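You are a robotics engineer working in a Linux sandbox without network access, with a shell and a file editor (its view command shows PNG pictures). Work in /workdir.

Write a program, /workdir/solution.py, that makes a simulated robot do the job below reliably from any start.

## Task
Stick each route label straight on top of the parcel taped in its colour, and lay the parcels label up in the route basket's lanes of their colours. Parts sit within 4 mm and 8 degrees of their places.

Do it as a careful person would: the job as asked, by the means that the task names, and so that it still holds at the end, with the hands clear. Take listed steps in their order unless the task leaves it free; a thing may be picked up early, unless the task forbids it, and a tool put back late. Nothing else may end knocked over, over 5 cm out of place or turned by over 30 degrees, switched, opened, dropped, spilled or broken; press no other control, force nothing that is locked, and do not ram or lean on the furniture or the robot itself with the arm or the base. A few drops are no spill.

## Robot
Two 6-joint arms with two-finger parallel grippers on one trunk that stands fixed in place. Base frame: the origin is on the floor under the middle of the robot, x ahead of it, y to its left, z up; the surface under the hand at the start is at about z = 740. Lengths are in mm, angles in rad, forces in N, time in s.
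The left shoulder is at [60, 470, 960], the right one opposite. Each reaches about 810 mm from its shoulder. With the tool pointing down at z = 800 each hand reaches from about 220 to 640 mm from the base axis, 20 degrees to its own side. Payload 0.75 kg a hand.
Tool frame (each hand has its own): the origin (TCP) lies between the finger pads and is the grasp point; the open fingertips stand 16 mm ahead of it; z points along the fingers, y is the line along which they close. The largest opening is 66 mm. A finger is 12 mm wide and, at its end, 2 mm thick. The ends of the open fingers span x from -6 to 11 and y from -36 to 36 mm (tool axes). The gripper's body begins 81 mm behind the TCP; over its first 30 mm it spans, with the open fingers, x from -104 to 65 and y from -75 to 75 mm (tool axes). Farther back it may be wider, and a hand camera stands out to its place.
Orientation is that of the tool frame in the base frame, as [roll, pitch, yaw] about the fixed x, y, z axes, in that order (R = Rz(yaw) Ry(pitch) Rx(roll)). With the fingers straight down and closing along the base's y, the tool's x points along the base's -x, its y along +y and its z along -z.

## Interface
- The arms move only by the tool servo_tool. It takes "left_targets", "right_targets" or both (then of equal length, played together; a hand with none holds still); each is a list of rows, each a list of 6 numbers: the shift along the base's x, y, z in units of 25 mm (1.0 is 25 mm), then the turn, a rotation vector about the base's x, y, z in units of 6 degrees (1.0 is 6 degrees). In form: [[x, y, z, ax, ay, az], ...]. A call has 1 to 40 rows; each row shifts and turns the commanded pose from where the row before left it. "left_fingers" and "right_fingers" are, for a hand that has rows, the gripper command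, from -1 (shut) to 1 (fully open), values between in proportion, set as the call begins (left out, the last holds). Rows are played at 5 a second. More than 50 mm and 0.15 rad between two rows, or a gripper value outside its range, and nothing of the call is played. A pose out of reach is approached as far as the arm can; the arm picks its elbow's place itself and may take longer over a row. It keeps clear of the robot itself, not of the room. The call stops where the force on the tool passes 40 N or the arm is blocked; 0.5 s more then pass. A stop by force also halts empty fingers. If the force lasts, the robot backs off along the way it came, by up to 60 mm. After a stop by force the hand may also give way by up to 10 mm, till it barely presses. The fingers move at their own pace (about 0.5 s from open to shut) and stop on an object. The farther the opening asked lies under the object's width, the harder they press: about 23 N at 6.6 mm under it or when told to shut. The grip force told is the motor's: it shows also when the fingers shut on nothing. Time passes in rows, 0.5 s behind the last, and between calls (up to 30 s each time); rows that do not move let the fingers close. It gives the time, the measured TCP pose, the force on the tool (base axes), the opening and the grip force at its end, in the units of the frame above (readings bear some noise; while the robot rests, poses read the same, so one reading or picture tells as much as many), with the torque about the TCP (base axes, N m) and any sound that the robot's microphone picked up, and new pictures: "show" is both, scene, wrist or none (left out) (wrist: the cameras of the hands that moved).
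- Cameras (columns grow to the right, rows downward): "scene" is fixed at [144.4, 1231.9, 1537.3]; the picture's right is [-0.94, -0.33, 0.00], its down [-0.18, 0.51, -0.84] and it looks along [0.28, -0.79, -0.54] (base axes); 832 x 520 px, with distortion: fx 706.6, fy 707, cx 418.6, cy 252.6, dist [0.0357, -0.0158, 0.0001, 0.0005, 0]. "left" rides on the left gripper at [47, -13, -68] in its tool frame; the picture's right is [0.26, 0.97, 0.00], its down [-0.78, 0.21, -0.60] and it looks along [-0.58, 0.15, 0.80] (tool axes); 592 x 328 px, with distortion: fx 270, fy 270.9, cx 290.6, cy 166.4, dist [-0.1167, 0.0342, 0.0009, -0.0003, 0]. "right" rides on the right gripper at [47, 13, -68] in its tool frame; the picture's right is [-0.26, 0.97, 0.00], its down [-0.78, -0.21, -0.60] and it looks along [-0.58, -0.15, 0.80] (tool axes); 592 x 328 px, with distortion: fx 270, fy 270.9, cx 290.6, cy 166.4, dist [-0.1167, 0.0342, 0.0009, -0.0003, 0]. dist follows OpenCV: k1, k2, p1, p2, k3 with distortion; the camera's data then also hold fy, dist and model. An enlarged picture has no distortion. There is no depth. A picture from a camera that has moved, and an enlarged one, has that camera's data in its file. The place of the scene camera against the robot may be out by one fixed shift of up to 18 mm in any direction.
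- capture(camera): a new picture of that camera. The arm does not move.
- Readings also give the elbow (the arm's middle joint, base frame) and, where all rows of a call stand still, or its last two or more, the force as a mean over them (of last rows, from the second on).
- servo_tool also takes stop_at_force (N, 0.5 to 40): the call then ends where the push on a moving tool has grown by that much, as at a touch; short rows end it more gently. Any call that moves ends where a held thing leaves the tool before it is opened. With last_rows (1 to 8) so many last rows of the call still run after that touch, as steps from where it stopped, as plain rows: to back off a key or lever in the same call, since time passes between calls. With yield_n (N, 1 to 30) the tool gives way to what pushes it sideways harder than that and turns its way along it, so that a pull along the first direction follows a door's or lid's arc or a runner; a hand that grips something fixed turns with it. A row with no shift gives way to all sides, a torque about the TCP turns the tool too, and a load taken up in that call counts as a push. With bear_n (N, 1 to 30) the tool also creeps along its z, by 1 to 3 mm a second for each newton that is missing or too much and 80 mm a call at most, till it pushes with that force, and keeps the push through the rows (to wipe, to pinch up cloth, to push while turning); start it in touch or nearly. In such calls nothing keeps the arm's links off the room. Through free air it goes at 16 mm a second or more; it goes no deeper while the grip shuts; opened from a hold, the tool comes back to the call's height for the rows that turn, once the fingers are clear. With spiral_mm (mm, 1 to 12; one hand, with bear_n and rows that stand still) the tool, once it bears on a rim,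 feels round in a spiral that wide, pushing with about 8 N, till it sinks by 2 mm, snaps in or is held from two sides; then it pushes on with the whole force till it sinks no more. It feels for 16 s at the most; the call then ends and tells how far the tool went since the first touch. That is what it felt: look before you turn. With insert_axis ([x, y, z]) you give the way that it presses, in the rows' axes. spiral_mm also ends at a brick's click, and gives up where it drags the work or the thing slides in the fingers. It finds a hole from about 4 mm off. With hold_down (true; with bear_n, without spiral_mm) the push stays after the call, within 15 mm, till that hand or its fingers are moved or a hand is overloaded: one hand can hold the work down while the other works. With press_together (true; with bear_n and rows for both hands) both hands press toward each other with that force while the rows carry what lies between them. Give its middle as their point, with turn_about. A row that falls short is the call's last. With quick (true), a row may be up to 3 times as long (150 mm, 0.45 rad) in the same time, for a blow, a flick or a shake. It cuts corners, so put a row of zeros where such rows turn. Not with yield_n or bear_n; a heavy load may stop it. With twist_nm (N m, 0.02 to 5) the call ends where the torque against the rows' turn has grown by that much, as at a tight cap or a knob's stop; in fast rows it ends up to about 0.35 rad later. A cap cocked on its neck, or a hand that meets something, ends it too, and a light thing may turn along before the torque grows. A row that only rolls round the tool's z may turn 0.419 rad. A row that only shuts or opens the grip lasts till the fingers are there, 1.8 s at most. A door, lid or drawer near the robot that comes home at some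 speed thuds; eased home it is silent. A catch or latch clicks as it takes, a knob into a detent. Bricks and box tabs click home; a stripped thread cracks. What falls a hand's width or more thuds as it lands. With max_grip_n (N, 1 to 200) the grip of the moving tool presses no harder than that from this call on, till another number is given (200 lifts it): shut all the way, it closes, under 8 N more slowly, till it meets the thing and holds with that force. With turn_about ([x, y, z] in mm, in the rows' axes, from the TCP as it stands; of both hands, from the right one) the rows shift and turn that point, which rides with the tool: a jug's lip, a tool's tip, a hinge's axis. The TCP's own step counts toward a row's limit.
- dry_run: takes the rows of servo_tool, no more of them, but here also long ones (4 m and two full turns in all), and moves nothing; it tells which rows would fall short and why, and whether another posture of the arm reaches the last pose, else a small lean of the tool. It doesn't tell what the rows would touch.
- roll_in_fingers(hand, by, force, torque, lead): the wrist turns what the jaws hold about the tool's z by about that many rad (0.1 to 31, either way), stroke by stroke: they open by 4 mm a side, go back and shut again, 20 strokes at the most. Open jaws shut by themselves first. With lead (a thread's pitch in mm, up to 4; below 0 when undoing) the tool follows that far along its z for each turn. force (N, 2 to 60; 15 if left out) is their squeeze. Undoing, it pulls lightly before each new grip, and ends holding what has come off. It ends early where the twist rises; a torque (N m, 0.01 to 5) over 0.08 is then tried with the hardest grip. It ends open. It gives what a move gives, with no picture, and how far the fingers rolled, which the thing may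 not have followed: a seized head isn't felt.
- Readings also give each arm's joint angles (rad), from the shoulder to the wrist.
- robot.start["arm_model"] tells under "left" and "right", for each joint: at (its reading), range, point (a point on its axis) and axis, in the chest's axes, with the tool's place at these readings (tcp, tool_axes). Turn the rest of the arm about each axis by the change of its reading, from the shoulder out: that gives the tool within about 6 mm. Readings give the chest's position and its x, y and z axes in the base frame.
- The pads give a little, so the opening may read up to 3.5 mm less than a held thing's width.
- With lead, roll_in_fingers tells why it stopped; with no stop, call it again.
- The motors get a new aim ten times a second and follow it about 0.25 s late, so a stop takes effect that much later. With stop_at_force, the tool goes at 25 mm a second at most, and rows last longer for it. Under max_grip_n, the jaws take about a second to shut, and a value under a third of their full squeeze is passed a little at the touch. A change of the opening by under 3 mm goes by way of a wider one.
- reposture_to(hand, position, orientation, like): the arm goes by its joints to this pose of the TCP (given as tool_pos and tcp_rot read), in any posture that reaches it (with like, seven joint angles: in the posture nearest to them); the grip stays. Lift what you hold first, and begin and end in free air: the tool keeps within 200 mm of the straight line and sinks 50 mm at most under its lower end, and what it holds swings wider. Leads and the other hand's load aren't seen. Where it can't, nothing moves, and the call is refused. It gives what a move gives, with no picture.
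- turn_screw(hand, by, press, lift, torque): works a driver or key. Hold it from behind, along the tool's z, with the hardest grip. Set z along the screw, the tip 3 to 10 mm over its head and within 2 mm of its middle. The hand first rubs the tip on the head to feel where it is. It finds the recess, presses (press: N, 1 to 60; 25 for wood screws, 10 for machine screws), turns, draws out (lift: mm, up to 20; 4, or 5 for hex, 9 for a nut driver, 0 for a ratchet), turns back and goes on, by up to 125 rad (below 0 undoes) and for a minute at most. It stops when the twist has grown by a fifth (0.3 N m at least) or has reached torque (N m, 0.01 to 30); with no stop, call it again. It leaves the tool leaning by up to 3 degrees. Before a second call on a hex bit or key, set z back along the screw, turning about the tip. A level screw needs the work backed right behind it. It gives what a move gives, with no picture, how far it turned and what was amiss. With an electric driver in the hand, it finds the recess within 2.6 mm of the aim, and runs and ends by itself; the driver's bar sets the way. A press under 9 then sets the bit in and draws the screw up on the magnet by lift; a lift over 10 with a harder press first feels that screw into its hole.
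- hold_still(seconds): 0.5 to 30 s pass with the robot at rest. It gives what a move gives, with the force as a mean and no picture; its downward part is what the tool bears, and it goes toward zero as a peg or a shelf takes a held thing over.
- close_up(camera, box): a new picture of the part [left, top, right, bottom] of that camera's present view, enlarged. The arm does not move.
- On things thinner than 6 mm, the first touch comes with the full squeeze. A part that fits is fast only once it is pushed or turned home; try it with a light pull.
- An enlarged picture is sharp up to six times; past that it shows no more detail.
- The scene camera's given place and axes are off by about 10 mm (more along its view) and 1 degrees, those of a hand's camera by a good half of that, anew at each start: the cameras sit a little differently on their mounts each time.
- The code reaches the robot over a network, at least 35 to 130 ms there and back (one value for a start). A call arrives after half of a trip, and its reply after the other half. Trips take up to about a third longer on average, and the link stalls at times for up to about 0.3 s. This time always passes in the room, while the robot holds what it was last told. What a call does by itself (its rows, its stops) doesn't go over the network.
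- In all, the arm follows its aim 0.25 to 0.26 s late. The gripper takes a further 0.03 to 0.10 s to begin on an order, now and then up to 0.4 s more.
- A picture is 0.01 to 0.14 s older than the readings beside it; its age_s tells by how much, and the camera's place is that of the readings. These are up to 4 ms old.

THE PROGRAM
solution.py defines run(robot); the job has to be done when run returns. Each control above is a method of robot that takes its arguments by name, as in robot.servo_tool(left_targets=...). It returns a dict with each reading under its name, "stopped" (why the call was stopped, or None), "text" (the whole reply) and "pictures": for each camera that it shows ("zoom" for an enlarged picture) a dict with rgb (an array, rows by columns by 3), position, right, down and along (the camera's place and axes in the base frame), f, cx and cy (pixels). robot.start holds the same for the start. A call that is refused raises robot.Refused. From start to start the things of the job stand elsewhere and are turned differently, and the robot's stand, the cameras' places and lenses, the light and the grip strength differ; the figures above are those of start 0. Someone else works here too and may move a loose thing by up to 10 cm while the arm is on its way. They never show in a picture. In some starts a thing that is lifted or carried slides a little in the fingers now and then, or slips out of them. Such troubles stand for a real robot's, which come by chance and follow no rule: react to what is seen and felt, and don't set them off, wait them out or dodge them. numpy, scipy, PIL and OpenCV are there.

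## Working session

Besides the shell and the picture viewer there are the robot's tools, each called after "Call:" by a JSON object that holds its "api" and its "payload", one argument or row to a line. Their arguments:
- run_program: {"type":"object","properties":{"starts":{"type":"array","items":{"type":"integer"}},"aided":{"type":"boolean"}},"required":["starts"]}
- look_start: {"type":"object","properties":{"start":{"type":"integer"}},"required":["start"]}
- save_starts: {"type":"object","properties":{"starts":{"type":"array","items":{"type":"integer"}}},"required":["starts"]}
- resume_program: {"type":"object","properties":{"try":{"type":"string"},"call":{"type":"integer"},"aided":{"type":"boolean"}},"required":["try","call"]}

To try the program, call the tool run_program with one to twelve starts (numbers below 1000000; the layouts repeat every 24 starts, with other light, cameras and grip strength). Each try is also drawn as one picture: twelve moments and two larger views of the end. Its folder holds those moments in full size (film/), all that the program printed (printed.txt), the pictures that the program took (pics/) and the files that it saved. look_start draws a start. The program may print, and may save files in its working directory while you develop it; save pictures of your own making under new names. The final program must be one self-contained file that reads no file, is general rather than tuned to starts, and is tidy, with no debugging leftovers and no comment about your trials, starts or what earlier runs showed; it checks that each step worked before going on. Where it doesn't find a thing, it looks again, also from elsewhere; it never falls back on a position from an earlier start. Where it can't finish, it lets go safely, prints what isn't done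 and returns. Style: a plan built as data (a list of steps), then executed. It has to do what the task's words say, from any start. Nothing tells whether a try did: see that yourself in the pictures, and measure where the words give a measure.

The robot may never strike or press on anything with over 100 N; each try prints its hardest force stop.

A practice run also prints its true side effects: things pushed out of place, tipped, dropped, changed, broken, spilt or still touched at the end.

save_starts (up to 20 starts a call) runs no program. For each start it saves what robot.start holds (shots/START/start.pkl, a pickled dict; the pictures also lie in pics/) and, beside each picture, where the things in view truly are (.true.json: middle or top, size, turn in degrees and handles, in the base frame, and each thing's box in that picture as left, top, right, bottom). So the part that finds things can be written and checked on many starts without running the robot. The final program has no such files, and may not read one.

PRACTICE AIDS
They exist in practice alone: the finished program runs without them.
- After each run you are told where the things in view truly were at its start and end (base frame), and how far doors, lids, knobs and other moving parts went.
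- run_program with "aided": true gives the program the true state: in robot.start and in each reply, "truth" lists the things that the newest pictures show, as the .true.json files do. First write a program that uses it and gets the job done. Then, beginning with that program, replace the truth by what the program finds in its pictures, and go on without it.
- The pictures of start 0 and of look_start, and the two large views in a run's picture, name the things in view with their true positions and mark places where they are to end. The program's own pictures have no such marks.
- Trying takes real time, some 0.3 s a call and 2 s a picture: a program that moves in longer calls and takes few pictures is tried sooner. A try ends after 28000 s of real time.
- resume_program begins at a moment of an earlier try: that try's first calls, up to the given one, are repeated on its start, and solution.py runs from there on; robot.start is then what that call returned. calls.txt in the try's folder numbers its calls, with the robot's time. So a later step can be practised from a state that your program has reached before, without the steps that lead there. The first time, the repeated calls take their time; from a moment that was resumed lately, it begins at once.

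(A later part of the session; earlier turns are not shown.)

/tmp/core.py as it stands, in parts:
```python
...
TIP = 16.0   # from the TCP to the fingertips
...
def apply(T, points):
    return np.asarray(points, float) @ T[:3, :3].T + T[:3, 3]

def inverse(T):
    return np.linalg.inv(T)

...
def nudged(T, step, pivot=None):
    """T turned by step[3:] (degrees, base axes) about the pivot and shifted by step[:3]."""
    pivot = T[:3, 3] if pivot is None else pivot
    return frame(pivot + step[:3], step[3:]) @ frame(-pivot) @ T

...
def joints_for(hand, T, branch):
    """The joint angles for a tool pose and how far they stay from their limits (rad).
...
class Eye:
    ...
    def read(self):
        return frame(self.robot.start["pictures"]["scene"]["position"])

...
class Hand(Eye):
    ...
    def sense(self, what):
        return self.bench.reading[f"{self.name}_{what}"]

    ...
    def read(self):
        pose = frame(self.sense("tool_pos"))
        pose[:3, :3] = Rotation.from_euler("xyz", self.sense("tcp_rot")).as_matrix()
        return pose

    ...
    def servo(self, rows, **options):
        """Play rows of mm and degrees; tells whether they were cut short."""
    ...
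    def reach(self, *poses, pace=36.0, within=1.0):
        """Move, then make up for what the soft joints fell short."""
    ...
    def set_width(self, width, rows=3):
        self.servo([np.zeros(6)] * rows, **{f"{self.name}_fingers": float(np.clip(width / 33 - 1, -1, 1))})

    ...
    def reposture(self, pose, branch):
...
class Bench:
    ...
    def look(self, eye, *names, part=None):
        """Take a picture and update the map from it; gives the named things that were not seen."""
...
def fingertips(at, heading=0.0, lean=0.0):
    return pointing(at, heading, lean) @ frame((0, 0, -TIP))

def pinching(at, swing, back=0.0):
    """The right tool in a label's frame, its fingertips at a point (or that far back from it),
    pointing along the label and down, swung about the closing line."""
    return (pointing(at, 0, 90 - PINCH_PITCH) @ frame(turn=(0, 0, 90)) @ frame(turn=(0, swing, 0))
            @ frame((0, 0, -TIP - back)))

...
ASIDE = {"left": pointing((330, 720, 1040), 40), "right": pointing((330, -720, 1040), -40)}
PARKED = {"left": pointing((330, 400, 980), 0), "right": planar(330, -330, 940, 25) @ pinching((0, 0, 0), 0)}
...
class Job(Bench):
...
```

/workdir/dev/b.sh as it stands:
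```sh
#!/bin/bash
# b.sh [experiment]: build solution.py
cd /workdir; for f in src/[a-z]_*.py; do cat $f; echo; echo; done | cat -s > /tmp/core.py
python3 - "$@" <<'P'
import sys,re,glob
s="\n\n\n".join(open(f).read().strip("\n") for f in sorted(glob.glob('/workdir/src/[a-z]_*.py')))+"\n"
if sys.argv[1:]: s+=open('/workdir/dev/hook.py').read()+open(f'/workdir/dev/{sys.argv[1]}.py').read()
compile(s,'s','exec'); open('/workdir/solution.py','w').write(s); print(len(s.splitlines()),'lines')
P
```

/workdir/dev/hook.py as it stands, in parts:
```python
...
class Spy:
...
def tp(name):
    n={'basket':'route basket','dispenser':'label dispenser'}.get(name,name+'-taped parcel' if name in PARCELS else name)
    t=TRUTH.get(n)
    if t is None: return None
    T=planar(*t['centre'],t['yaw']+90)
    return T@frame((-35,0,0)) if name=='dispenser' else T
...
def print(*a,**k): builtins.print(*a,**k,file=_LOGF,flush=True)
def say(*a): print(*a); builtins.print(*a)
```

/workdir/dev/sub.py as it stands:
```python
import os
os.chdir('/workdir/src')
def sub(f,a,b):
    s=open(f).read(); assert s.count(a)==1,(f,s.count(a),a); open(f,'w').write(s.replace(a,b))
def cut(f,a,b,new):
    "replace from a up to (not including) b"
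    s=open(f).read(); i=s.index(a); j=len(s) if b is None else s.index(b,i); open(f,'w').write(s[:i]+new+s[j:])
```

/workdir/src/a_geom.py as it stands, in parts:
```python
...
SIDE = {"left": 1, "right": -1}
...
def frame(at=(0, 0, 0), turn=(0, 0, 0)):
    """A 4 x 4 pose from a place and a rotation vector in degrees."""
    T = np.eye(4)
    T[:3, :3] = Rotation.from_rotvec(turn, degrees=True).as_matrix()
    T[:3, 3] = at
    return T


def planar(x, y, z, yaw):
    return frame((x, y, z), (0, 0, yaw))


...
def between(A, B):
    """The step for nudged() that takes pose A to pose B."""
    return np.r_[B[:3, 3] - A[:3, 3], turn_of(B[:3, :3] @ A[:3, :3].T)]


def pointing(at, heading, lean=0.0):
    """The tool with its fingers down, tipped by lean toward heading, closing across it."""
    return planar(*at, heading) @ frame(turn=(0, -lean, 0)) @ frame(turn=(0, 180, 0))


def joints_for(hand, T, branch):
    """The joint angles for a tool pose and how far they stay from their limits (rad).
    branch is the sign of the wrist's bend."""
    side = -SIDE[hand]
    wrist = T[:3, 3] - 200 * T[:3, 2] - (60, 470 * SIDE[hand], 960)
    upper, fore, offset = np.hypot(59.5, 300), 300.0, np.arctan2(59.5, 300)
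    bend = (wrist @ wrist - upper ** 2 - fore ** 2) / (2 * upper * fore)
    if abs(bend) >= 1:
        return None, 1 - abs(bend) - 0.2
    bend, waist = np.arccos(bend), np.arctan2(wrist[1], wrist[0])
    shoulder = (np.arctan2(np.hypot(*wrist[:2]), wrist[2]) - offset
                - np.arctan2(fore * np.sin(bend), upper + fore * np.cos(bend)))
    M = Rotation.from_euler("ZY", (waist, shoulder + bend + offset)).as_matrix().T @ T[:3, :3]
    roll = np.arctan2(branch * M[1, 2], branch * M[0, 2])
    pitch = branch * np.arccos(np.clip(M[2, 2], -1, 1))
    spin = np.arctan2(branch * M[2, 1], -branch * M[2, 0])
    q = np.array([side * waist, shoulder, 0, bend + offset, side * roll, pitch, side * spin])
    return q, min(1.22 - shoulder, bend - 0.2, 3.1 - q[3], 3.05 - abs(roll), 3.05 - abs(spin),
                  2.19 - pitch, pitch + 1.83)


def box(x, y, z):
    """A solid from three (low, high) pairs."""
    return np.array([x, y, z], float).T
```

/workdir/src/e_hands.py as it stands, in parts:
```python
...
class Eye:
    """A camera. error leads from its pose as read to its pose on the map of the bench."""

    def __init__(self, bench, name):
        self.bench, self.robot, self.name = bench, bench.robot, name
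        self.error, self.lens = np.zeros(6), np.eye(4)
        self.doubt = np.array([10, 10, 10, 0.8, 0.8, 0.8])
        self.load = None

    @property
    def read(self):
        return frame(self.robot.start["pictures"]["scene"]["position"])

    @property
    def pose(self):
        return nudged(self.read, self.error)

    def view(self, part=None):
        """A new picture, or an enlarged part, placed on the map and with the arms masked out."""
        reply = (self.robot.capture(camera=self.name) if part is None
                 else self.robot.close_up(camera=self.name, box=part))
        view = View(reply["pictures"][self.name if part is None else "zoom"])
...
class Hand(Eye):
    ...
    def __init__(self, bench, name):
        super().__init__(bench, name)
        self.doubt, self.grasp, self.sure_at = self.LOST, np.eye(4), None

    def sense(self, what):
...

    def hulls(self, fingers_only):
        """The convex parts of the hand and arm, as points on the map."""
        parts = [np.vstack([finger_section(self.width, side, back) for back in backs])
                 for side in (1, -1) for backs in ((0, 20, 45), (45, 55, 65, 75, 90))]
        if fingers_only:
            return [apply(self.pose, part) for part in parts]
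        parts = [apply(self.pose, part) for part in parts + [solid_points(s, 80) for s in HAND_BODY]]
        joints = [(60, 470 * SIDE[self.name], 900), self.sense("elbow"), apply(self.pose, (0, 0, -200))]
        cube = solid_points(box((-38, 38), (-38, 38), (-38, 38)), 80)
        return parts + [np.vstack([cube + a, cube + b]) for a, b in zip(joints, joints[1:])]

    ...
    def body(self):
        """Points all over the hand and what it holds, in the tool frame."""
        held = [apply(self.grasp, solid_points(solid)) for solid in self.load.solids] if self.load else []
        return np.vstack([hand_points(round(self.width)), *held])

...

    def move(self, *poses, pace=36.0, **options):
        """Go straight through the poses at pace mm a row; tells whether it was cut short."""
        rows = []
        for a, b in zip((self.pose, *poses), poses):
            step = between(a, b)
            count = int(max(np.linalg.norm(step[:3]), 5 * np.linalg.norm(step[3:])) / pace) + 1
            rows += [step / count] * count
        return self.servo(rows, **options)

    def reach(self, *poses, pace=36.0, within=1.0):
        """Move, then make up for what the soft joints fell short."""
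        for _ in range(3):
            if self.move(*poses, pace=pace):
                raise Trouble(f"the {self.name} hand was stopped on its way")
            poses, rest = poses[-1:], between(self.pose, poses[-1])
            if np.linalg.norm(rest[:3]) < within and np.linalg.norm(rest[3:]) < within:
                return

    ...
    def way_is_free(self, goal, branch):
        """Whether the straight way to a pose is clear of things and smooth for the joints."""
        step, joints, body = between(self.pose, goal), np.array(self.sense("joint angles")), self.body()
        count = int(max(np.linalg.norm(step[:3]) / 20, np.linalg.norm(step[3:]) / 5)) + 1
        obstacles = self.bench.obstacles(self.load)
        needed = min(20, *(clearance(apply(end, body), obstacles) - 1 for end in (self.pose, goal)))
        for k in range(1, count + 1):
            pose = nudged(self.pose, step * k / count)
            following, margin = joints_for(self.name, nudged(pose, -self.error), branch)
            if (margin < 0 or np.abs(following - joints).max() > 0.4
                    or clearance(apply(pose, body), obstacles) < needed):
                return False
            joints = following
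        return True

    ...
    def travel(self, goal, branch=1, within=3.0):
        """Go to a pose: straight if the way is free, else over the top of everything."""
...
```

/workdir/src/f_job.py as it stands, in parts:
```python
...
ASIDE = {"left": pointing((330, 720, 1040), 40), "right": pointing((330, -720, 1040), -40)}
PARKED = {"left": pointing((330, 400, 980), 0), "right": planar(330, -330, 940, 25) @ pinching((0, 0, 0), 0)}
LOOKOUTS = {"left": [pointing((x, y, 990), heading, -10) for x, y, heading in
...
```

```bash
cd /workdir/runs; d=$(ls -d 0* | tail -1); echo $d; cut -c1-220 $d/log.txt
```

```text
017_start3
 L1 c132 left missed [] err [-1.  -1.1 -1.4  2.2 -0.   0.4] bas:38/46~0.83 red:53/53~1.00 pur:22/22~1.00 ora:52/77~0.60
at [340.  43.] [337.5  40.  789. ]
-4 25 up [ 0.2  3.7 -4.5] down [2.3 0.8 1.4] F [ 2.9 -1.9  8.7] after [ 3.  -0.5 -5.3] [341.  42.] [342.  41.]
-4 25 up [-3.5  1.7 -5.3] down [-1.9 -0.4  1.9] F [-5.2  6.5  2.9] after [-1.4 -1.  -3.6] [341.  41.] [341.  41.]
-4 25 up [3.2 1.6 0.8] down [ 3.2 -3.   2.6] F [ 3.6 -6.7  1.7] after [ 0.8 -1.  -5.3] [341.  41.] [340.  42.]
-4 25 up [-3.6  3.8 -5.4] down [-0.4 -0.2  2. ] F [-2.2  3.9  2.9] after [-1.1  0.3 -4. ] [340.  42.] [340.  42.]
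 L2 c152 left missed [] err [-1.4 -0.4 -1.6  2.1 -0.2  0.3] bas:25/38~0.56 red:55/55~1.00 pur:21/21~1.00
at [340.  42.] [337.3  39.8 789. ]
-7 25 up [-0.6  0.4 -1.6] down [-0.3  0.5  1.4] F [-3.7  4.9  9.2] after [-0.2  0.3 -5.6] [340.  42.] [341.  41.]
-7 25 up [ 3.9  4.7 -5.3] down [4.8 1.5 1.5] F [ 1.6 -0.6  9.1] after [ 5.1  0.6 -5.6] [341.  40.] [341.  40.]
-7 25 up [-11.8  -3.2  -4.6] down [-7.6 -6.9  1.2] F [-2.5  0.5  9.4] after [ 3.7  0.6 -5.4] [344.  37.] [345.  37.]
-7 25 up [ 4.8  7.9 -5.1] down [4.4 0.3 1.4] F [ 0.2  2.5 12.5] after [-1.7 -2.8 -5.5] [346.  33.] [346.  33.]
 L3 c172 left missed [] err [-1.5 -1.5 -1.3  2.2 -0.2  0.3] bas:31/45~0.75 red:52/52~1.00 pur:25/26~0.96 ora:52/81~0.58
at [348.  30.] [345.7  27.3 789. ]
-6 3 up [ 0.2 -0.7  0.2] down [ 3.  -2.5  1.6] F [ 5.  -8.3  7.1] after [ 2.5 -1.  -5.3] [348.  30.] [348.  31.]
-6 3 up [ 0.   7.2 -5.3] down [1.9 1.  1.8] F [-5.2  7.5  6.4] after [ 2.   0.6 -5.2] [348.  29.] [348.  29.]
-6 3 up [-5.8 -2.2 -1.8] down [-0.8 -5.7  1.7] F [ 2.5 -6.5  5.4] after [-1.2 -0.8 -5.2] [348.  29.] [348.  30.]
-6 3 up [ 4.5  9.4 -4.6] down [ 1.9 -0.   1.7] F [-3.5  6.4  7.5] after [ 2.1 -1.1 -5.4] [348.  29.] [348.  29.]
 L4 c193 left missed [] err [-1.4 -0.1 -1.6  2.1 -0.3  0.2] bas:32/38~0.84 red:55/55~1.00 pur:16/16~1.00 ora:47/69~0.65
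at [348.  29.] [345.7  27.  789. ]
```

```bash
cd /workdir; cat > dev/x3.py <<'P'
def go(job):
    c='red'; left=job.left
    def follow():
        left.set_width(66,1); left.reach(job.things[c].pose @ fingertips((-10, 0, 40)), pace=15); job.look(left,c); print('at',tp(c)[:2,3],job.things[c].at)
    for depth,n,w in ((14,2,0),(17,3,0),(14,2,26),(14,1,26)):
        follow(); left.set_width(w); P=job.things[c].pose
        left.reach(P@fingertips((42,0,9)),pace=12)
        for k in range(1,8):
            step=np.r_[-10.5*P[:3,0],0,0,0]; dn=np.r_[0,0,-depth,0,0,0]
            if k==4:
                left.servo([step,0*dn]); f0=np.array(left.sense('wrist_force')); left.servo([dn/n]*n+[0*dn]); print('  F',np.array(left.sense('wrist_force'))-f0,apply(inverse(P),apply(left.pose,(0,0,TIP)))); left.servo([-dn])
            else: left.servo([step,0*dn]+[dn/n]*n+[0*dn,0*dn,-dn])
            print(depth,n,w,apply(inverse(P),apply(left.pose,(0,0,TIP))),tp(c)[:2,3])
    follow()
P
python3 dev/res.py 016 26 x3
```

```text
1405 lines
016_start3 call 126
```

Call:
{"api": "resume_program", "payload": {
  "try": "016_start3",
  "call": 126,
  "aided": true
}}

```text
start 3: the program ran to its end; ended at 232 s after 77 calls; force stops 0; side effects: none; picture: runs/018_start3/film.png
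truly, at the start (base frame, mm): route basket middle [527.0, 320.0, 787.0], turned -82.0 degrees; red-taped parcel middle [344.0, 17.0, 765.0], turned -123.0 degrees; red route label middle [469.0, -34.0, 815.0], turned -87.0 degrees; yellow-taped parcel middle [336.0, 549.0, 761.0], turned 6.0 degrees; yellow route label middle [477.0, -217.0, 815.0], turned -87.0 degrees; green-taped parcel middle [367.0, -155.0, 768.0], turned -17.0 degrees; green route label middle [466.0, 27.0, 815.0], turned -87.0 degrees; purple-taped parcel middle [361.0, 333.0, 763.0], turned -168.0 degrees; purple route label middle [474.0, -156.0, 815.0], turned -87.0 degrees; orange-taped parcel middle [353.0, 196.0, 766.0], turned -150.0 degrees; orange route label middle [472.0, -95.0, 815.0], turned -87.0 degrees; label dispenser middle [507.0, -94.0, 777.0], turned -87.0 degrees
truly, at the end (base frame, mm): route basket middle [527.0, 320.0, 787.0], turned -82.0 degrees; red-taped parcel middle [374.0, -1.0, 765.0], turned 140.0 degrees; red route label middle [372.0, -1.0, 790.0], turned -40.0 degrees; yellow-taped parcel middle [336.0, 549.0, 761.0], turned 6.0 degrees; yellow route label middle [477.0, -217.0, 815.0], turned -88.0 degrees; green-taped parcel middle [367.0, -155.0, 768.0], turned -17.0 degrees; green route label middle [466.0, 27.0, 815.0], turned -88.0 degrees; purple-taped parcel middle [361.0, 333.0, 763.0], turned -168.0 degrees; purple route label middle [474.0, -156.0, 815.0], turned -88.0 degrees; orange-taped parcel middle [353.0, 196.0, 766.0], turned -150.0 degrees; orange route label middle [472.0, -95.0, 815.0], turned -88.0 degrees; label dispenser middle [507.0, -94.0, 777.0], turned -88.0 degrees; track roller middle [525.0, -535.0, 762.0], turned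 90.0 degrees; track roller middle [525.0, -578.0, 762.0], turned 90.0 degrees; brake roller middle [525.0, -615.0, 762.0], turned 90.0 degrees; roller rest middle [525.0, -618.0, 746.0], turned -90.0 degrees
```

```bash
cd /workdir/runs; d=$(ls -d 0* | tail -1); echo $d; cut -c1-120 $d/log.txt
```

```text
018_start3
 L1 c132 left missed [] err [-1.  -1.2 -1.4  2.2  0.   0.4] bas:36/46~0.76 red:53/53~1.00 pur:22/22~1.00 ora:51/77~0.59
at [340.  43.] [337.5  40.  789. ]
14 2 0 [37.6  1.9  1.4] [341.  42.]
14 2 0 [27.1  1.5  1.6] [342.  41.]
14 2 0 [16.1  2.3  1.4] [342.  40.]
  F [ 0.3 -1.4 10.8] [ 5.5 -1.8  1.4]
14 2 0 [6.1 1.9 1.6] [343.  39.]
14 2 0 [-4.6  1.9  1.7] [344.  38.]
14 2 0 [-14.3   1.9   1.8] [345.  36.]
14 2 0 [-24.6   0.5   1.6] [345.  35.]
 L2 c150 left missed [] err [-1.7 -2.1 -1.1  2.2 -0.2  0.3] bas:37/46~0.84 red:40/40~1.00 pur:27/27~1.00 ora:53/81~0.58
at [360.  18.] [358.3  15.7 789. ]
17 3 0 [34.   0.7  1.9] [361.  18.]
17 3 0 [23.4  0.9  2.1] [361.  17.]
17 3 0 [12.6  0.3  2.2] [363.  15.]
  F [ 1.4 -1.8 10. ] [ 2.  -4.2  2. ]
17 3 0 [ 3.  -0.3  2.8] [364.  14.]
17 3 0 [-7.3  0.   2.1] [365.  13.]
17 3 0 [-18.8   0.5   2.1] [366.  11.]
17 3 0 [-30.1  -0.7   2.2] [367.   9.]
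 L3 c168 left missed [] err [-0.6 -1.1 -1.3  2.2 -0.1  0.5] bas:25/32~0.78 red:45/45~1.00 pur:13/13~1.00 ora:55/65~0.83
at [370.   6.] [368.3   3.5 789. ]
14 2 26 [36.5  1.6  1.7] [370.   5.]
14 2 26 [25.3  1.1  2. ] [370.   5.]
14 2 26 [14.9  0.4  3.2] [371.   4.]
  F [ 5.2 -5.5  8.5] [ 4.9 -1.6  1.8]
14 2 26 [5.7 1.2 2.3] [372.   3.]
14 2 26 [-6.3  0.2  1.7] [372.   2.]
14 2 26 [-16.4   0.1   1.9] [372.   2.]
14 2 26 [-26.3   0.4   2. ] [373.   1.]
 L4 c185 left missed [] err [-3.1  2.1 -1.9  2.  -0.4 -0.3] bas:24/33~0.78 red:52/52~1.00 ora:52/57~0.90 dis:22/33~0.65
at [373.   1.] [368.8   1.1 789. ]
14 1 26 [36.2 -0.2  1.5] [372.   2.]
14 1 26 [25.5  0.   1.3] [372.   2.]
14 1 26 [14.6  1.   3.2] [372.   2.]
  F [ 0.8 -2.1  7.4] [ 4.6 -0.8  1.1]
14 1 26 [4.8 0.3 3.9] [373.   1.]
14 1 26 [-5.6  1.1  2.1] [373.   0.]
14 1 26 [-14.9   0.4   3. ] [373.   0.]
14 1 26 [-26.1   0.4   1.7] [374.  -1.]
 L5 c203 left missed [] err [-4.   2.9 -1.7  1.9 -0.5 -0.5] bas:19/29~0.66 red:54/54~1.00 ora:51/55~0.92 dis:30/43~0.63
at [374.  -1.] [368.9   0.2 789. ]
```

```bash
cd /workdir; cat > dev/x3.py <<'P'
def go(job):
    c='red'; left=job.left
    def follow():
        left.set_width(66,1); left.reach(job.things[c].pose @ fingertips((-10, 0, 40)), pace=15); job.look(left,c); print('at',tp(c)[:2,3],job.things[c].at)
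    for depth,n,w in ((28,3,0),(28,3,26),(32,2,0)):
        follow(); left.set_width(w); P=job.things[c].pose
        left.reach(P@fingertips((42,0,23)),pace=12)
        for k in range(1,8):
            step=np.r_[-10.5*P[:3,0],0,0,0]; dn=np.r_[0,0,-depth,0,0,0]
            if k==4:
                left.servo([step,0*dn]); f0=np.array(left.sense('wrist_force')); left.servo([dn/n]*n+[0*dn]); print('  F',np.array(left.sense('wrist_force'))-f0,apply(inverse(P),apply(left.pose,(0,0,TIP)))); left.servo([-dn])
            else: left.servo([step,0*dn]+[dn/n]*n+[0*dn,0*dn,-dn])
            print(depth,n,w,apply(inverse(P),apply(left.pose,(0,0,TIP))),tp(c)[:2,3])
    follow()
    for hand,br in ((left,1),(job.right,-1)):
      C=hand.read
      for d in ((25,25,25,5,5,5),(-25,-25,-25,-5,-5,-5),(25,-25,25,-5,5,-5),(-25,25,-25,5,-5,5),(0,0,25,5,-5,-5),(0,0,-25,-5,5,5),(25,0,0,0,0,8),(-25,0,0,0,0,-8)):
        d=np.array(d,float); q0=np.array(hand.sense('joint angles')); hand.servo([d/3]*3); C=nudged(C,d); q=np.array(hand.sense('joint angles'))
        print(hand.name,'moved',((q-q0)*1000)[[0,1,3,4,5,6]].round(),'cmd-meas',((joints_for(hand.name,C,br)[0]-joints_for(hand.name,hand.read,br)[0])*1000)[[0,1,3,4,5,6]].round())
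P
python3 dev/res.py 016 26 x3
```

```text
1410 lines
016_start3 call 126
```

Call:
{"api": "resume_program", "payload": {
  "try": "016_start3",
  "call": 126,
  "aided": true
}}

```text
start 3: the program ran to its end; ended at 229 s after 74 calls; force stops 0; side effects: none; picture: runs/019_start3/film.png
truly, at the start (base frame, mm): route basket middle [527.0, 320.0, 787.0], turned -82.0 degrees; red-taped parcel middle [344.0, 17.0, 765.0], turned -123.0 degrees; red route label middle [469.0, -34.0, 815.0], turned -87.0 degrees; yellow-taped parcel middle [336.0, 549.0, 761.0], turned 6.0 degrees; yellow route label middle [477.0, -217.0, 815.0], turned -87.0 degrees; green-taped parcel middle [367.0, -155.0, 768.0], turned -17.0 degrees; green route label middle [466.0, 27.0, 815.0], turned -87.0 degrees; purple-taped parcel middle [361.0, 333.0, 763.0], turned -168.0 degrees; purple route label middle [474.0, -156.0, 815.0], turned -87.0 degrees; orange-taped parcel middle [353.0, 196.0, 766.0], turned -150.0 degrees; orange route label middle [472.0, -95.0, 815.0], turned -87.0 degrees; label dispenser middle [507.0, -94.0, 777.0], turned -87.0 degrees
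truly, at the end (base frame, mm): route basket middle [527.0, 320.0, 787.0], turned -82.0 degrees; red-taped parcel middle [338.0, 46.0, 765.0], turned 133.0 degrees; red route label middle [337.0, 46.0, 790.0], turned -47.0 degrees; yellow-taped parcel middle [336.0, 549.0, 761.0], turned 6.0 degrees; yellow route label middle [477.0, -217.0, 815.0], turned -88.0 degrees; green-taped parcel middle [367.0, -155.0, 768.0], turned -17.0 degrees; green route label middle [466.0, 27.0, 815.0], turned -88.0 degrees; purple-taped parcel middle [361.0, 333.0, 763.0], turned -168.0 degrees; purple route label middle [474.0, -156.0, 815.0], turned -88.0 degrees; orange-taped parcel middle [353.0, 196.0, 766.0], turned -150.0 degrees; orange route label middle [472.0, -95.0, 815.0], turned -88.0 degrees; label dispenser middle [507.0, -94.0, 777.0], turned -88.0 degrees; track roller middle [525.0, -535.0, 762.0], turned 90.0 degrees; track roller middle [525.0, -578.0, 762.0], turned 90.0 degrees; brake roller middle [525.0, -615.0, 762.0], turned 90.0 degrees; roller rest middle [525.0, -618.0, 746.0], turned -90.0 degrees
```

```bash
cd /workdir/runs; d=$(ls -d 0* | tail -1); echo $d; cut -c1-120 $d/log.txt
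```

```text
019_start3
 L1 c132 left missed [] err [-1.  -1.1 -1.4  2.2  0.   0.4] bas:37/45~0.82 red:53/53~1.00 pur:22/22~1.00 ora:52/77~0.60
at [340.  43.] [337.5  40.  789. ]
28 3 0 [37.4  5.2  8.6] [340.  43.]
28 3 0 [27.2  6.4  6.8] [340.  43.]
28 3 0 [16.9  6.4  8.9] [340.  44.]
  F [ 0.4 -1.4 12.4] [ 5.7 -1.7  1.4]
28 3 0 [7.  6.  7.5] [339.  44.]
28 3 0 [-4.   5.8  7.1] [339.  44.]
28 3 0 [-14.8   5.9   7.1] [339.  44.]
28 3 0 [-23.3   5.9   7.4] [339.  44.]
 L2 c150 left missed [] err [-0.4 -2.7 -1.7  2.3 -0.   0.6] bas:31/36~0.84 red:55/55~1.00 pur:21/22~0.95
at [339.  44.] [337.2  40.1 789. ]
28 3 26 [36.7  3.6 19.3] [339.  44.]
28 3 26 [25.5  2.9 17.8] [339.  44.]
28 3 26 [14.1  3.7 19.2] [339.  44.]
  F [ 1.7 -3.9  5.6] [ 2.7 -4.4  9. ]
28 3 26 [ 4.1  3.5 18.9] [339.  44.]
28 3 26 [-6.4  2.  18.2] [339.  44.]
28 3 26 [-15.4   2.8  18.8] [339.  44.]
28 3 26 [-25.7   3.5  19.6] [339.  44.]
 L3 c166 left missed [] err [-0.3 -2.8 -1.8  2.3 -0.2  0.5] bas:32/39~0.75 red:55/55~1.00 pur:19/20~0.95
at [339.  44.] [337.1  40.1 789. ]
32 2 0 [32.   2.8 14.7] [339.  45.]
32 2 0 [20.8  2.4 13.8] [339.  45.]
32 2 0 [10.7  2.9 15.5] [339.  45.]
  F [ 1.3 -1.8  9.7] [-0.7 -4.8  1.3]
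32 2 0 [ 1.1  3.5 14.7] [339.  45.]
32 2 0 [-9.8  2.  15.9] [339.  45.]
32 2 0 [-20.1   1.8  13.5] [338.  46.]
32 2 0 [-30.7   2.3  13.9] [338.  46.]
 L4 c184 left missed [] err [ 0.3 -4.3 -1.7  2.4 -0.1  0.8] bas:32/38~0.60 red:55/55~1.00 pur:25/26~0.96
at [338.  46.] [336.9  40.4 789. ]
left moved [ -82.   12. -143.   21.  236.    3.] cmd-meas [ 3. 17.  5.  2. -7.  5.]
left moved [  67.   -2.  125.  -14. -222.   -5.] cmd-meas [ 14. -10.  17.  -5. -15.  -0.]
left moved [ -55.   65. -223.  129.  138. -173.] cmd-meas [ 8. 13.  1. -5. -7. -4.]
left moved [  55.  -67.  225. -122. -138.  159.] cmd-meas [ 14.  -9.  16. -10. -13.  13.]
left moved [  45.  -13.  -47. -129.   96.   10.] cmd-meas [16. -8. -1. -9. -4.  3.]
left moved [-35.  -2.  45. 113. -96.  -1.] cmd-meas [  5.   6.  17.   4. -15.   4.]
left moved [-38.  31. -59.   2.  25.  97.] cmd-meas [ 3. 20. -6.  0. -3.  9.]
left moved [ 31. -14.  61.   0. -30. -87.] cmd-meas [ 12. -11.  15.   2.  -7.  -7.]
right moved [ -38.   35.  -80.  902.   -9. -909.] cmd-meas [  -67.    44.   -92. -5712.   -87.  -588.]
right moved [  119.   -56.   155. -1414.  -110.  1462.] cmd-meas [ -83.   22.  -74.  510.  120. -554.]
right moved [-119.    0. -148.  768. -106. -855.] cmd-meas [ -61.   38.  -96.  361.    1. -371.]
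right moved [ 117.   -4.  141. -727.  105.  815.] cmd-meas [ -78.   23.  -66.  473.  119. -516.]
right moved [  85.  -68.   12. -100. -117.  222.] cmd-meas [ -90.   18.  -65.  160.  143. -202.]
right moved [ -80.   68.    0.   25.  120. -148.] cmd-meas [ -89.   24.  -80.  543.  120. -587.]
right moved [-167.   60.  -29. -664.  199.  495.] cmd-meas [ -121.    66.  -114. -2786.   -94. -3587.]
right moved [  3.   1.   0.  33. -16. -21.] cmd-meas [   78.   -37.   -49.  1165.   -65. -1053.]
```

```bash
cd /workdir; python3 - <<'P'
exec(open('dev/sub.py').read())
sub('a_geom.py','''def box(x, y, z):''','''def pose_for(hand, joints):
    """The tool pose at these joint angles."""
    waist, shoulder, _, elbow, roll, pitch, spin = np.degrees(joints)
    side = -SIDE[hand]
    return (planar(60, 470 * SIDE[hand], 960, side * waist) @ frame(turn=(0, shoulder, 0))
            @ frame((59.5, 0, 300), (0, elbow, 0)) @ planar(0, 0, 300, side * roll)
            @ frame(turn=(0, pitch, 0)) @ planar(0, 0, 200, side * spin))


def box(x, y, z):''')
P
cd /workdir; python3 - <<'P'
exec(open('/workdir/dev/rp.py').read())
for h,T,b in (('left',pointing((400,100,800),30,-20),1),('right',planar(340,40,800,45)@pinching((0,0,0),10),-1),('right',PARKED['right'],-1)):
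    q,m=joints_for(h,T,b); print(np.round(q,2).tolist(),m,between(T,pose_for(h,q)))
for yaw in (0,25,50,75):
  for sw in (0,20): q,m=joints_for('right',planar(330, -330, 940, yaw) @ pinching((0, 0, 0), sw),-1); print(yaw,sw,np.round(q,2).tolist())
for T in (planar(470,-34,815,3)@pinching((-27,0,0),0),planar(570,-200,815,-10)@pinching((-27,0,0),0),planar(570,-200,815,-10)@pinching((-27,0,0),20)): print(np.round(joints_for('right',T,-1)[0],2).tolist())
P
cat > dev/x4.py <<'P'
def run(robot):
    job=Job(Spy(robot))
    for hand,poses in ((job.left,[(pointing((330,450,900),0),1),(pointing((560,300,900),0,10),1),(pointing((340,60,900),45,-30),1)]),(job.right,[(planar(340,0,900,45)@pinching((0,0,0),10),-1)])):
        for T,br in poses:
            hand.reposture(T,br); q=joints_for(hand.name,hand.read,br)[0]; prev=hand.read; out=[]
            for k,s in enumerate((1,-1,1,-1,1)):
                qq=q+s*0.03*np.array([1,1,0,-1,1,1,1]); C=pose_for(hand.name,qq); d=between(prev,C); prev=C; n=3 if k<3 else 8
                hand.servo([d/n]*n); out.append(qq-joints_for(hand.name,hand.read,br)[0])
            out=np.array(out)[:,[0,1,3,4,5,6]]*1000*[1,1,-1,1,1,1]
            say(hand.name[0],(out[2]-out[1]).round()/2,(out[4]-out[3]).round()/2)
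        hand.reposture(ASIDE[hand.name],1)
P
dev/b.sh x4
```

```text
[0.7, 0.8, 0.0, 1.26, 0.35, 1.23, 1.08] 0.4238286788948823 [-0.  0. -0.  0.  0. -0.]
[1.1, 0.63, 0.0, 1.84, 0.28, -0.26, 1.49] 0.587998873399987 [-0. -0.  0. -0.  0.  0.]
[0.53, -0.57, 0.0, 2.75, 2.21, -0.09, -0.58] 0.3500202566140542 [ 0.  0.  0.  0. -0.  0.]
0 0 [0.95, -0.4, 0.0, 2.64, 1.87, -0.74, 0.32]
0 20 [0.54, -0.57, 0.0, 2.78, 1.32, -0.09, 0.57]
25 0 [0.53, -0.57, 0.0, 2.75, 2.21, -0.09, -0.58]
25 20 [0.03, -0.44, 0.0, 2.71, -1.73, -0.66, 3.03]
50 0 [0.06, -0.45, 0.0, 2.68, -1.84, -0.64, 2.89]
50 20 [-0.13, -0.19, 0.0, 2.49, -1.99, -1.08, 2.82]
75 0 [-0.11, -0.2, 0.0, 2.47, -2.04, -1.06, 2.62]
75 20 [-0.11, 0.04, 0.0, 2.23, -2.22, -1.37, 2.68]
[1.11, 0.74, 0.0, 1.53, 1.88, -0.8, 0.39]
[0.77, 0.65, 0.0, 1.72, 1.72, -0.7, 0.5]
[0.63, 0.56, 0.0, 1.94, 0.84, -0.41, 1.26]
1394 lines
```

Call:
{"api": "run_program", "payload": {
  "starts": [3,30,57],
  "aided": true
}}

```text
start 3: the program ran to its end; ended at 45 s after 26 calls; force stops 0; side effects: none; picture: runs/020_start3/film.png
truly, at the start (base frame, mm): route basket middle [527.0, 320.0, 787.0], turned -82.0 degrees; red-taped parcel middle [344.0, 17.0, 765.0], turned -123.0 degrees; red route label middle [469.0, -34.0, 815.0], turned -87.0 degrees; yellow-taped parcel middle [336.0, 549.0, 761.0], turned 6.0 degrees; yellow route label middle [477.0, -217.0, 815.0], turned -87.0 degrees; green-taped parcel middle [367.0, -155.0, 768.0], turned -17.0 degrees; green route label middle [466.0, 27.0, 815.0], turned -87.0 degrees; purple-taped parcel middle [361.0, 333.0, 763.0], turned -168.0 degrees; purple route label middle [474.0, -156.0, 815.0], turned -87.0 degrees; orange-taped parcel middle [353.0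, 196.0, 766.0], turned -150.0 degrees; orange route label middle [472.0, -95.0, 815.0], turned -87.0 degrees; label dispenser middle [507.0, -94.0, 777.0], turned -87.0 degrees
truly, at the end (base frame, mm): route basket middle [527.0, 320.0, 787.0], turned -82.0 degrees; red-taped parcel middle [344.0, 17.0, 765.0], turned -123.0 degrees; red route label middle [469.0, -34.0, 815.0], turned -87.0 degrees; yellow-taped parcel middle [336.0, 549.0, 761.0], turned 6.0 degrees; yellow route label middle [477.0, -217.0, 815.0], turned -87.0 degrees; green-taped parcel middle [367.0, -155.0, 768.0], turned -17.0 degrees; green route label middle [466.0, 27.0, 815.0], turned -87.0 degrees; purple-taped parcel middle [361.0, 333.0, 763.0], turned -168.0 degrees; purple route label middle [474.0, -156.0, 815.0], turned -87.0 degrees; orange-taped parcel middle [353.0, 196.0, 766.0], turned -150.0 degrees; orange route label middle [472.0, -95.0, 815.0], turned -87.0 degrees; hand cream box middle [355.0, 680.0, 753.0], turned -5.0 degrees; brown folding box inner wall middle [430.0, 786.0, 741.0], turned to -0.0 degrees (shut 90.0, open 0.0); brown folding box left front ear middle [317.0, 846.0, 741.0], turned to -0.0 degrees (shut 90.0, open 0.0); brown folding box wall top middle [430.0, 815.0, 741.0], turned to -0.0 degrees (shut 90.0, open 0.0); brown folding box front wall middle [430.0, 845.0, 741.0], turned to -0.0 degrees (shut 90.0, open 0.0)
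truly, parts that move: brown folding box inner wall turns from 90 (shut) to 0 (open) degrees: -0 at the start, -0 to -0 on the way, -0 at the end; brown folding box wall top turns from 90 (shut) to 0 (open) degrees: -0 at the start, -0 to -0 on the way, -0 at the end; brown folding box left front ear turns from 90 (shut) to 0 (open) degrees: -0 at the start, -0 to -0 on the way, -0 at the end; brown folding box front wall turns from 90 (shut) to 0 (open) degrees: -0 at the start, -0 to -0 on the way, -0 at the end
l [7.5 5.5 5.5 4.  1.5 5.5] [4.5 8.5 7.5 4.5 1.  1. ]
l [ 3.5 13.5  5.   4.5 -0.   4. ] [ 4.  13.5  6.5  6.5  1.   2.5]
l [ 3.  17.  14.   4.  10.5  5. ] [ 5.5 13.   7.5  2.   3.5  9. ]
r [  3.5  11.    7.5 -26.    3.5  26. ] [  5.5  13.   11.   24.    7.  -23. ]

start 30: the program ran to its end; ended at 45 s after 26 calls; force stops 0; side effects: none; picture: runs/020_start30/film.png
truly, at the start (base frame, mm): route basket middle [506.0, 315.0, 787.0], turned -94.0 degrees; red-taped parcel middle [340.0, 108.0, 765.0], turned -167.0 degrees; red route label middle [540.0, -56.0, 815.0], turned -107.0 degrees; yellow-taped parcel middle [332.0, 514.0, 761.0], turned -164.0 degrees; yellow route label middle [486.0, -230.0, 815.0], turned -107.0 degrees; green-taped parcel middle [386.0, -29.0, 768.0], turned -32.0 degrees; green route label middle [558.0, 3.0, 815.0], turned -107.0 degrees; purple-taped parcel middle [317.0, 234.0, 763.0], turned -120.0 degrees; purple route label middle [504.0, -172.0, 815.0], turned -107.0 degrees; orange-taped parcel middle [324.0, 378.0, 766.0], turned 71.0 degrees; orange route label middle [522.0, -114.0, 815.0], turned -107.0 degrees; track roller middle [525.0, -707.0, 762.0], turned 90.0 degrees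; track roller middle [525.0, -664.0, 762.0], turned 90.0 degrees; brake roller middle [525.0, -615.0, 762.0], turned 90.0 degrees; roller rest middle [525.0, -618.0, 746.0], turned -90.0 degrees; track roller middle [525.0, -578.0, 762.0], turned 90.0 degrees
truly, at the end (base frame, mm): route basket middle [506.0, 315.0, 787.0], turned -94.0 degrees; red-taped parcel middle [340.0, 108.0, 765.0], turned -167.0 degrees; red route label middle [540.0, -56.0, 815.0], turned -107.0 degrees; yellow-taped parcel middle [332.0, 514.0, 761.0], turned -164.0 degrees; yellow route label middle [486.0, -230.0, 815.0], turned -107.0 degrees; green-taped parcel middle [386.0, -29.0, 768.0], turned -32.0 degrees; green route label middle [558.0, 3.0, 815.0], turned -107.0 degrees; purple-taped parcel middle [317.0, 234.0, 763.0], turned -120.0 degrees; purple route label middle [504.0, -172.0, 815.0], turned -107.0 degrees; orange-taped parcel middle [324.0, 378.0, 766.0], turned 71.0 degrees; orange route label middle [522.0, -114.0, 815.0], turned -107.0 degrees; hand cream box middle [355.0, 680.0, 753.0], turned -5.0 degrees; brown folding box inner wall middle [430.0, 786.0, 741.0], turned to -0.0 degrees (shut 90.0, open 0.0); brown folding box wall top middle [430.0, 815.0, 741.0], turned to -0.0 degrees (shut 90.0, open 0.0); track roller middle [525.0, -707.0, 762.0], turned 90.0 degrees; brown folding box front wall middle [430.0, 845.0, 741.0], turned to -0.0 degrees (shut 90.0, open 0.0)
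truly, parts that move: brown folding box inner wall turns from 90 (shut) to 0 (open) degrees: -0 at the start, -0 to -0 on the way, -0 at the end; brown folding box wall top turns from 90 (shut) to 0 (open) degrees: -0 at the start, -0 to -0 on the way, -0 at the end; brown folding box front wall turns from 90 (shut) to 0 (open) degrees: -0 at the start, -0 to -0 on the way, -0 at the end
l [5.5 7.5 8.  5.  3.  5.5] [5.  7.  9.5 6.  5.5 3.5]
l [ 2.  15.  12.   7.5  5.   0. ] [ 5.5 11.5  6.5  4.   1.5  6. ]
l [ 3.  15.5 11.5  5.5  6.   3. ] [ 6.5 14.5 11.   4.   5.   4.5]
r [ 6.5 13.   9.  -9.5 -0.5 17. ] [  4.   10.5   9.  -24.    7.5  27.5]

start 57: the program crashed; ended at 43 s after 26 calls; force stops 0; side effects: none; picture: runs/020_start57/film.png
truly, at the start (base frame, mm): route basket middle [608.0, 366.0, 787.0], turned -107.0 degrees; red-taped parcel middle [383.0, -20.0, 765.0], turned 3.0 degrees; red route label middle [517.0, -18.0, 815.0], turned -107.0 degrees; yellow-taped parcel middle [425.0, 573.0, 761.0], turned -6.0 degrees; yellow route label middle [463.0, -192.0, 815.0], turned -107.0 degrees; green-taped parcel middle [346.0, 166.0, 768.0], turned 31.0 degrees; green route label middle [535.0, 41.0, 815.0], turned -107.0 degrees; purple-taped parcel middle [420.0, 306.0, 763.0], turned 11.0 degrees; purple route label middle [481.0, -134.0, 815.0], turned -107.0 degrees; orange-taped parcel middle [387.0, 431.0, 766.0], turned -107.0 degrees; orange route label middle [499.0, -76.0, 815.0], turned -107.0 degrees; label dispenser middle [532.0, -86.0, 777.0], turned -107.0 degrees
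truly, at the end (base frame, mm): route basket middle [608.0, 366.0, 787.0], turned -107.0 degrees; red-taped parcel middle [383.0, -20.0, 765.0], turned 3.0 degrees; red route label middle [517.0, -18.0, 815.0], turned -107.0 degrees; yellow-taped parcel middle [425.0, 573.0, 761.0], turned -6.0 degrees; yellow route label middle [463.0, -192.0, 815.0], turned -107.0 degrees; green-taped parcel middle [346.0, 166.0, 768.0], turned 31.0 degrees; green route label middle [535.0, 41.0, 815.0], turned -107.0 degrees; purple-taped parcel middle [420.0, 306.0, 763.0], turned 11.0 degrees; purple route label middle [481.0, -134.0, 815.0], turned -107.0 degrees; orange-taped parcel middle [387.0, 431.0, 766.0], turned -107.0 degrees; orange route label middle [499.0, -76.0, 815.0], turned -107.0 degrees; label dispenser middle [532.0, -86.0, 777.0], turned -107.0 degrees; hand cream box middle [405.0, 730.0, 753.0], turned -5.0 degrees; brown folding box left front ear middle [367.0, 896.0, 741.0], turned to -0.0 degrees (shut 90.0, open 0.0); brown folding box inner wall middle [480.0, 836.0, 741.0], turned to -0.0 degrees (shut 90.0, open 0.0); brown folding box wall top middle [480.0, 865.0, 741.0], turned to -0.0 degrees (shut 90.0, open 0.0)
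truly, parts that move: brown folding box inner wall turns from 90 (shut) to 0 (open) degrees: -0 at the start, -0 to -0 on the way, -0 at the end; brown folding box left front ear turns from 90 (shut) to 0 (open) degrees: -0 at the start, -0 to -0 on the way, -0 at the end; brown folding box wall top turns from 90 (shut) to 0 (open) degrees: -0 at the start, -0 to -0 on the way, -0 at the end
l [ 4.5  9.5 10.   3.5  5.   4.5] [3. 6. 8. 4. 2. 5.]
l [ 1.  13.5 10.5  7.5  5.5  2.5] [ 5.  14.   9.   4.5  3.5  6.5]
l [ 2.5 13.5  9.   5.   4.   3.5] [ 2.  12.   4.   7.   1.5 -1. ]
r [ 5.  11.5  9.5 -8.   6.5 13.5] [  5.5  12.    8.  -41.5   2.5  49. ]
Traceback (most recent call last):
  File "solution.py", line 1394, in run
    hand.reposture(ASIDE[hand.name],1)
    ~~~~~~~~~~~~~~^^^^^^^^^^^^^^^^^^^^
  File "solution.py", line 831, in reposture
    self.bench.reading = self.robot.reposture_to(
                         ~~~~~~~~~~~~~~~~~~~~~~~^
  File "solution.py", line 1328, in g
    rep=f(**k); s.note(rep); s.n+=1; s.last=rep
Refused: it found no way there; nothing moved
```

```bash
cd /workdir; python3 - <<'P'
exec(open('dev/sub.py').read())
cut('e_hands.py','    def move(self, *poses','    def reach(self','''    def lead(self, joints):
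        """How far the command has to run ahead of the tool to overcome the joints' friction."""
        pose = pose_for(self.name, joints)
        lever = np.linalg.norm(pose[:2, 3] - 100 * pose[:2, 2] - (60, 470 * SIDE[self.name]))
        friction = np.array([4, 0.023 * lever, 0, 7.5, 4, 3, 3.5]) / 1000
        return between(pose, pose_for(self.name, joints + friction * self.turning))

    def move(self, *poses, pace=30.0, **options):
        """Go straight through the poses at pace mm a row; tells whether it was cut short."""
        branch, rows = np.sign(self.joints[5]), []
        joints = joints_for(self.name, self.read, branch)[0]
        joints = self.joints if joints is None else joints
        lead = self.lead(joints)
        for a, b in zip((self.pose, *poses), poses):
            step = between(a, b)
            count = int(max(np.linalg.norm(step[:3]), 5 * np.linalg.norm(step[3:])) / pace) + 1
            for k in range(1, count + 1):
                following = joints_for(self.name, nudged(a, step * k / count - self.error), branch)[0]
                if following is not None:
                    self.turning = np.clip(self.turning + (following - joints) / 0.001, -1, 1)
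                    joints = following
                before, lead = lead, self.lead(joints)
                rows.append(step / count + lead - before)
        return self.servo(rows, **options)

''')
sub('e_hands.py',"nudged(a, step * k / count - self.error), branch)","nudged(nudged(a, step * k / count), -self.error), branch)")
sub('e_hands.py',"def reach(self, *poses, pace=36.0, within=1.0):","def reach(self, *poses, pace=30.0, within=1.0):")
sub('e_hands.py',"self.doubt, self.grasp, self.sure_at = self.LOST, np.eye(4), None","self.doubt, self.grasp, self.sure_at = self.LOST, np.eye(4), None\n        self.turning = np.zeros(7)   # the side to which each joint last turned")
sub('e_hands.py','''    def hulls(self''','''    @property
    def joints(self):
        return np.array(self.sense("joint angles"))

    def hulls(self''')
sub('e_hands.py','np.array(self.sense("joint angles")), self.body()','self.joints, self.body()')
sub('e_hands.py','''        self.bench.reading = self.robot.reposture_to(''','''        self.turning = np.sign(joints - self.joints)
        self.bench.reading = self.robot.reposture_to(''')
sub('a_geom.py',"2.19 - pitch, pitch + 1.83)","2.19 - pitch, pitch + 1.83, abs(pitch) - 0.1)")
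sub('f_job.py',"planar(330, -330, 940, 25)","planar(340, -300, 940, -5)")
P
cat > dev/x4.py <<'P'
def run(robot):
    job=Job(Spy(robot)); rng=np.random.default_rng(0)
    for hand,poses in ((job.left,[(pointing((330,450,900),0),1),(pointing((560,300,900),0,10),1),(pointing((340,60,900),45,-30),1)]),(job.right,[(planar(340,0,900,30)@pinching((0,0,0),10),-1)])):
        for T,br in poses:
            hand.reposture(T,br); hand.reach(T); res=[]
            for k in range(7):
                G=nudged(T,rng.normal(size=6)*(2.5,2.5,2.5,.6,.6,.6)*(1 if k<5 else 8)); r=[np.linalg.norm(between(hand.pose,G)[:3])]
                for i in range(3): hand.move(G,pace=10); r.append(np.linalg.norm(between(hand.pose,G)[:3]))
                res.append(r+[np.linalg.norm(between(hand.pose,G)[3:])])
            say(hand.name[0],*np.array(res))
        if hand is job.left: hand.travel(PARKED['left'])
P
dev/b.sh x4
```

```text
1416 lines
```

Call:
{"api": "run_program", "payload": {
  "starts": [3],
  "aided": true
}}

```text
start 3: the program ran to its end; ended at 95 s after 102 calls; force stops 0; side effects: none; picture: runs/021_start3/film.png
truly, at the start (base frame, mm): route basket middle [527.0, 320.0, 787.0], turned -82.0 degrees; red-taped parcel middle [344.0, 17.0, 765.0], turned -123.0 degrees; red route label middle [469.0, -34.0, 815.0], turned -87.0 degrees; yellow-taped parcel middle [336.0, 549.0, 761.0], turned 6.0 degrees; yellow route label middle [477.0, -217.0, 815.0], turned -87.0 degrees; green-taped parcel middle [367.0, -155.0, 768.0], turned -17.0 degrees; green route label middle [466.0, 27.0, 815.0], turned -87.0 degrees; purple-taped parcel middle [361.0, 333.0, 763.0], turned -168.0 degrees; purple route label middle [474.0, -156.0, 815.0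], turned -87.0 degrees; orange-taped parcel middle [353.0, 196.0, 766.0], turned -150.0 degrees; orange route label middle [472.0, -95.0, 815.0], turned -87.0 degrees; label dispenser middle [507.0, -94.0, 777.0], turned -87.0 degrees
truly, at the end (base frame, mm): route basket middle [527.0, 320.0, 787.0], turned -82.0 degrees; red-taped parcel middle [344.0, 17.0, 765.0], turned -123.0 degrees; red route label middle [469.0, -34.0, 815.0], turned -87.0 degrees; yellow-taped parcel middle [336.0, 549.0, 761.0], turned 6.0 degrees; yellow route label middle [477.0, -217.0, 815.0], turned -87.0 degrees; green-taped parcel middle [367.0, -155.0, 768.0], turned -17.0 degrees; green route label middle [466.0, 27.0, 815.0], turned -87.0 degrees; purple-taped parcel middle [361.0, 333.0, 763.0], turned -168.0 degrees; purple route label middle [474.0, -156.0, 815.0], turned -87.0 degrees; orange-taped parcel middle [353.0, 196.0, 766.0], turned -150.0 degrees; orange route label middle [472.0, -95.0, 815.0], turned -87.0 degrees; label dispenser middle [507.0, -94.0, 777.0], turned -87.0 degrees; hand cream box middle [355.0, 680.0, 753.0], turned -5.0 degrees; plaster box middle [505.0, 680.0, 751.0], turned 5.0 degrees
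truly, parts that move: brown folding box inner wall turns from 90 (shut) to 0 (open) degrees: -0 at the start, -0 to -0 on the way, -0 at the end; brown folding box wall top turns from 90 (shut) to 0 (open) degrees: -0 at the start, -0 to -0 on the way, -0 at the end
l [1.  2.  1.6 0.8 0.5] [4.9 1.8 0.9 1.2 0.3] [9.  2.4 0.8 0.4 0.3] [8.4 1.4 1.  1.5 0.1] [2.6 1.6 1.2 1.7 0.4] [23.2  1.2  1.6  2.8  0.4] [18.1  1.4  1.4  2.9  0.6]
l [5.6 3.3 1.9 3.  0.5] [2.4 3.6 0.4 1.2 0.2] [8.6 1.9 2.4 2.2 0.4] [4.4 1.6 1.9 0.2 0.2] [8.3 1.9 1.6 2.2 0.5] [42.5  1.7  1.2  1.9  0.6] [66.4  4.3  2.5  3.   0.4]
l [4.5 2.3 1.1 3.3 0.4] [7.5 1.3 0.6 2.8 0.3] [6.3 3.6 1.9 2.5 0.3] [7.8 2.5 2.4 2.1 0.6] [5.3 2.4 1.4 2.1 0.3] [41.   3.7  2.4  0.7  0.2] [42.1  2.4  2.7  2.2  0.4]
r [2.2 2.7 1.7 0.7 0.6] [5.5 2.4 0.4 1.4 0.5] [6.1 1.5 1.9 0.9 0.6] [9.7 2.6 0.6 2.4 0.5] [5.3 1.2 1.2 1.2 0.4] [22.9  2.1  0.8  1.8  0.7] [62.9  3.9  0.9  1.5  0.4]
```

```bash
cd /workdir; cat > dev/x4.py <<'P'
def run(robot):
    job=Job(Spy(robot)); hand=job.left
    hand.reposture(pointing((340,60,900),45,-30),1); q=joints_for('left',hand.read,1)[0]; prev=hand.read
    u=np.array([1,1.5,0,-1,1,1,1])
    seq=[30,33,36,39,42,45,48,42,36,30,27,24,21,18,15,12,9,6,22,25,28,31,34,37,40]
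    for s in seq:
        qq=q+s*1e-3*u; C=pose_for('left',qq); d=between(prev,C); prev=C; hand.servo([d]); m=joints_for('left',hand.read,1)[0]
        print(s,((m-q)*1000)[[0,1,3,4,5,6]]/u[[0,1,3,4,5,6]])
    for i in range(3):
        job.reading=job.robot.hold_still(seconds=0.5);m=joints_for('left',hand.read,1)[0];print(s,((m-q)*1000)[[0,1,3,4,5,6]]/u[[0,1,3,4,5,6]])
P
dev/b.sh x4
```

```text
1415 lines
```

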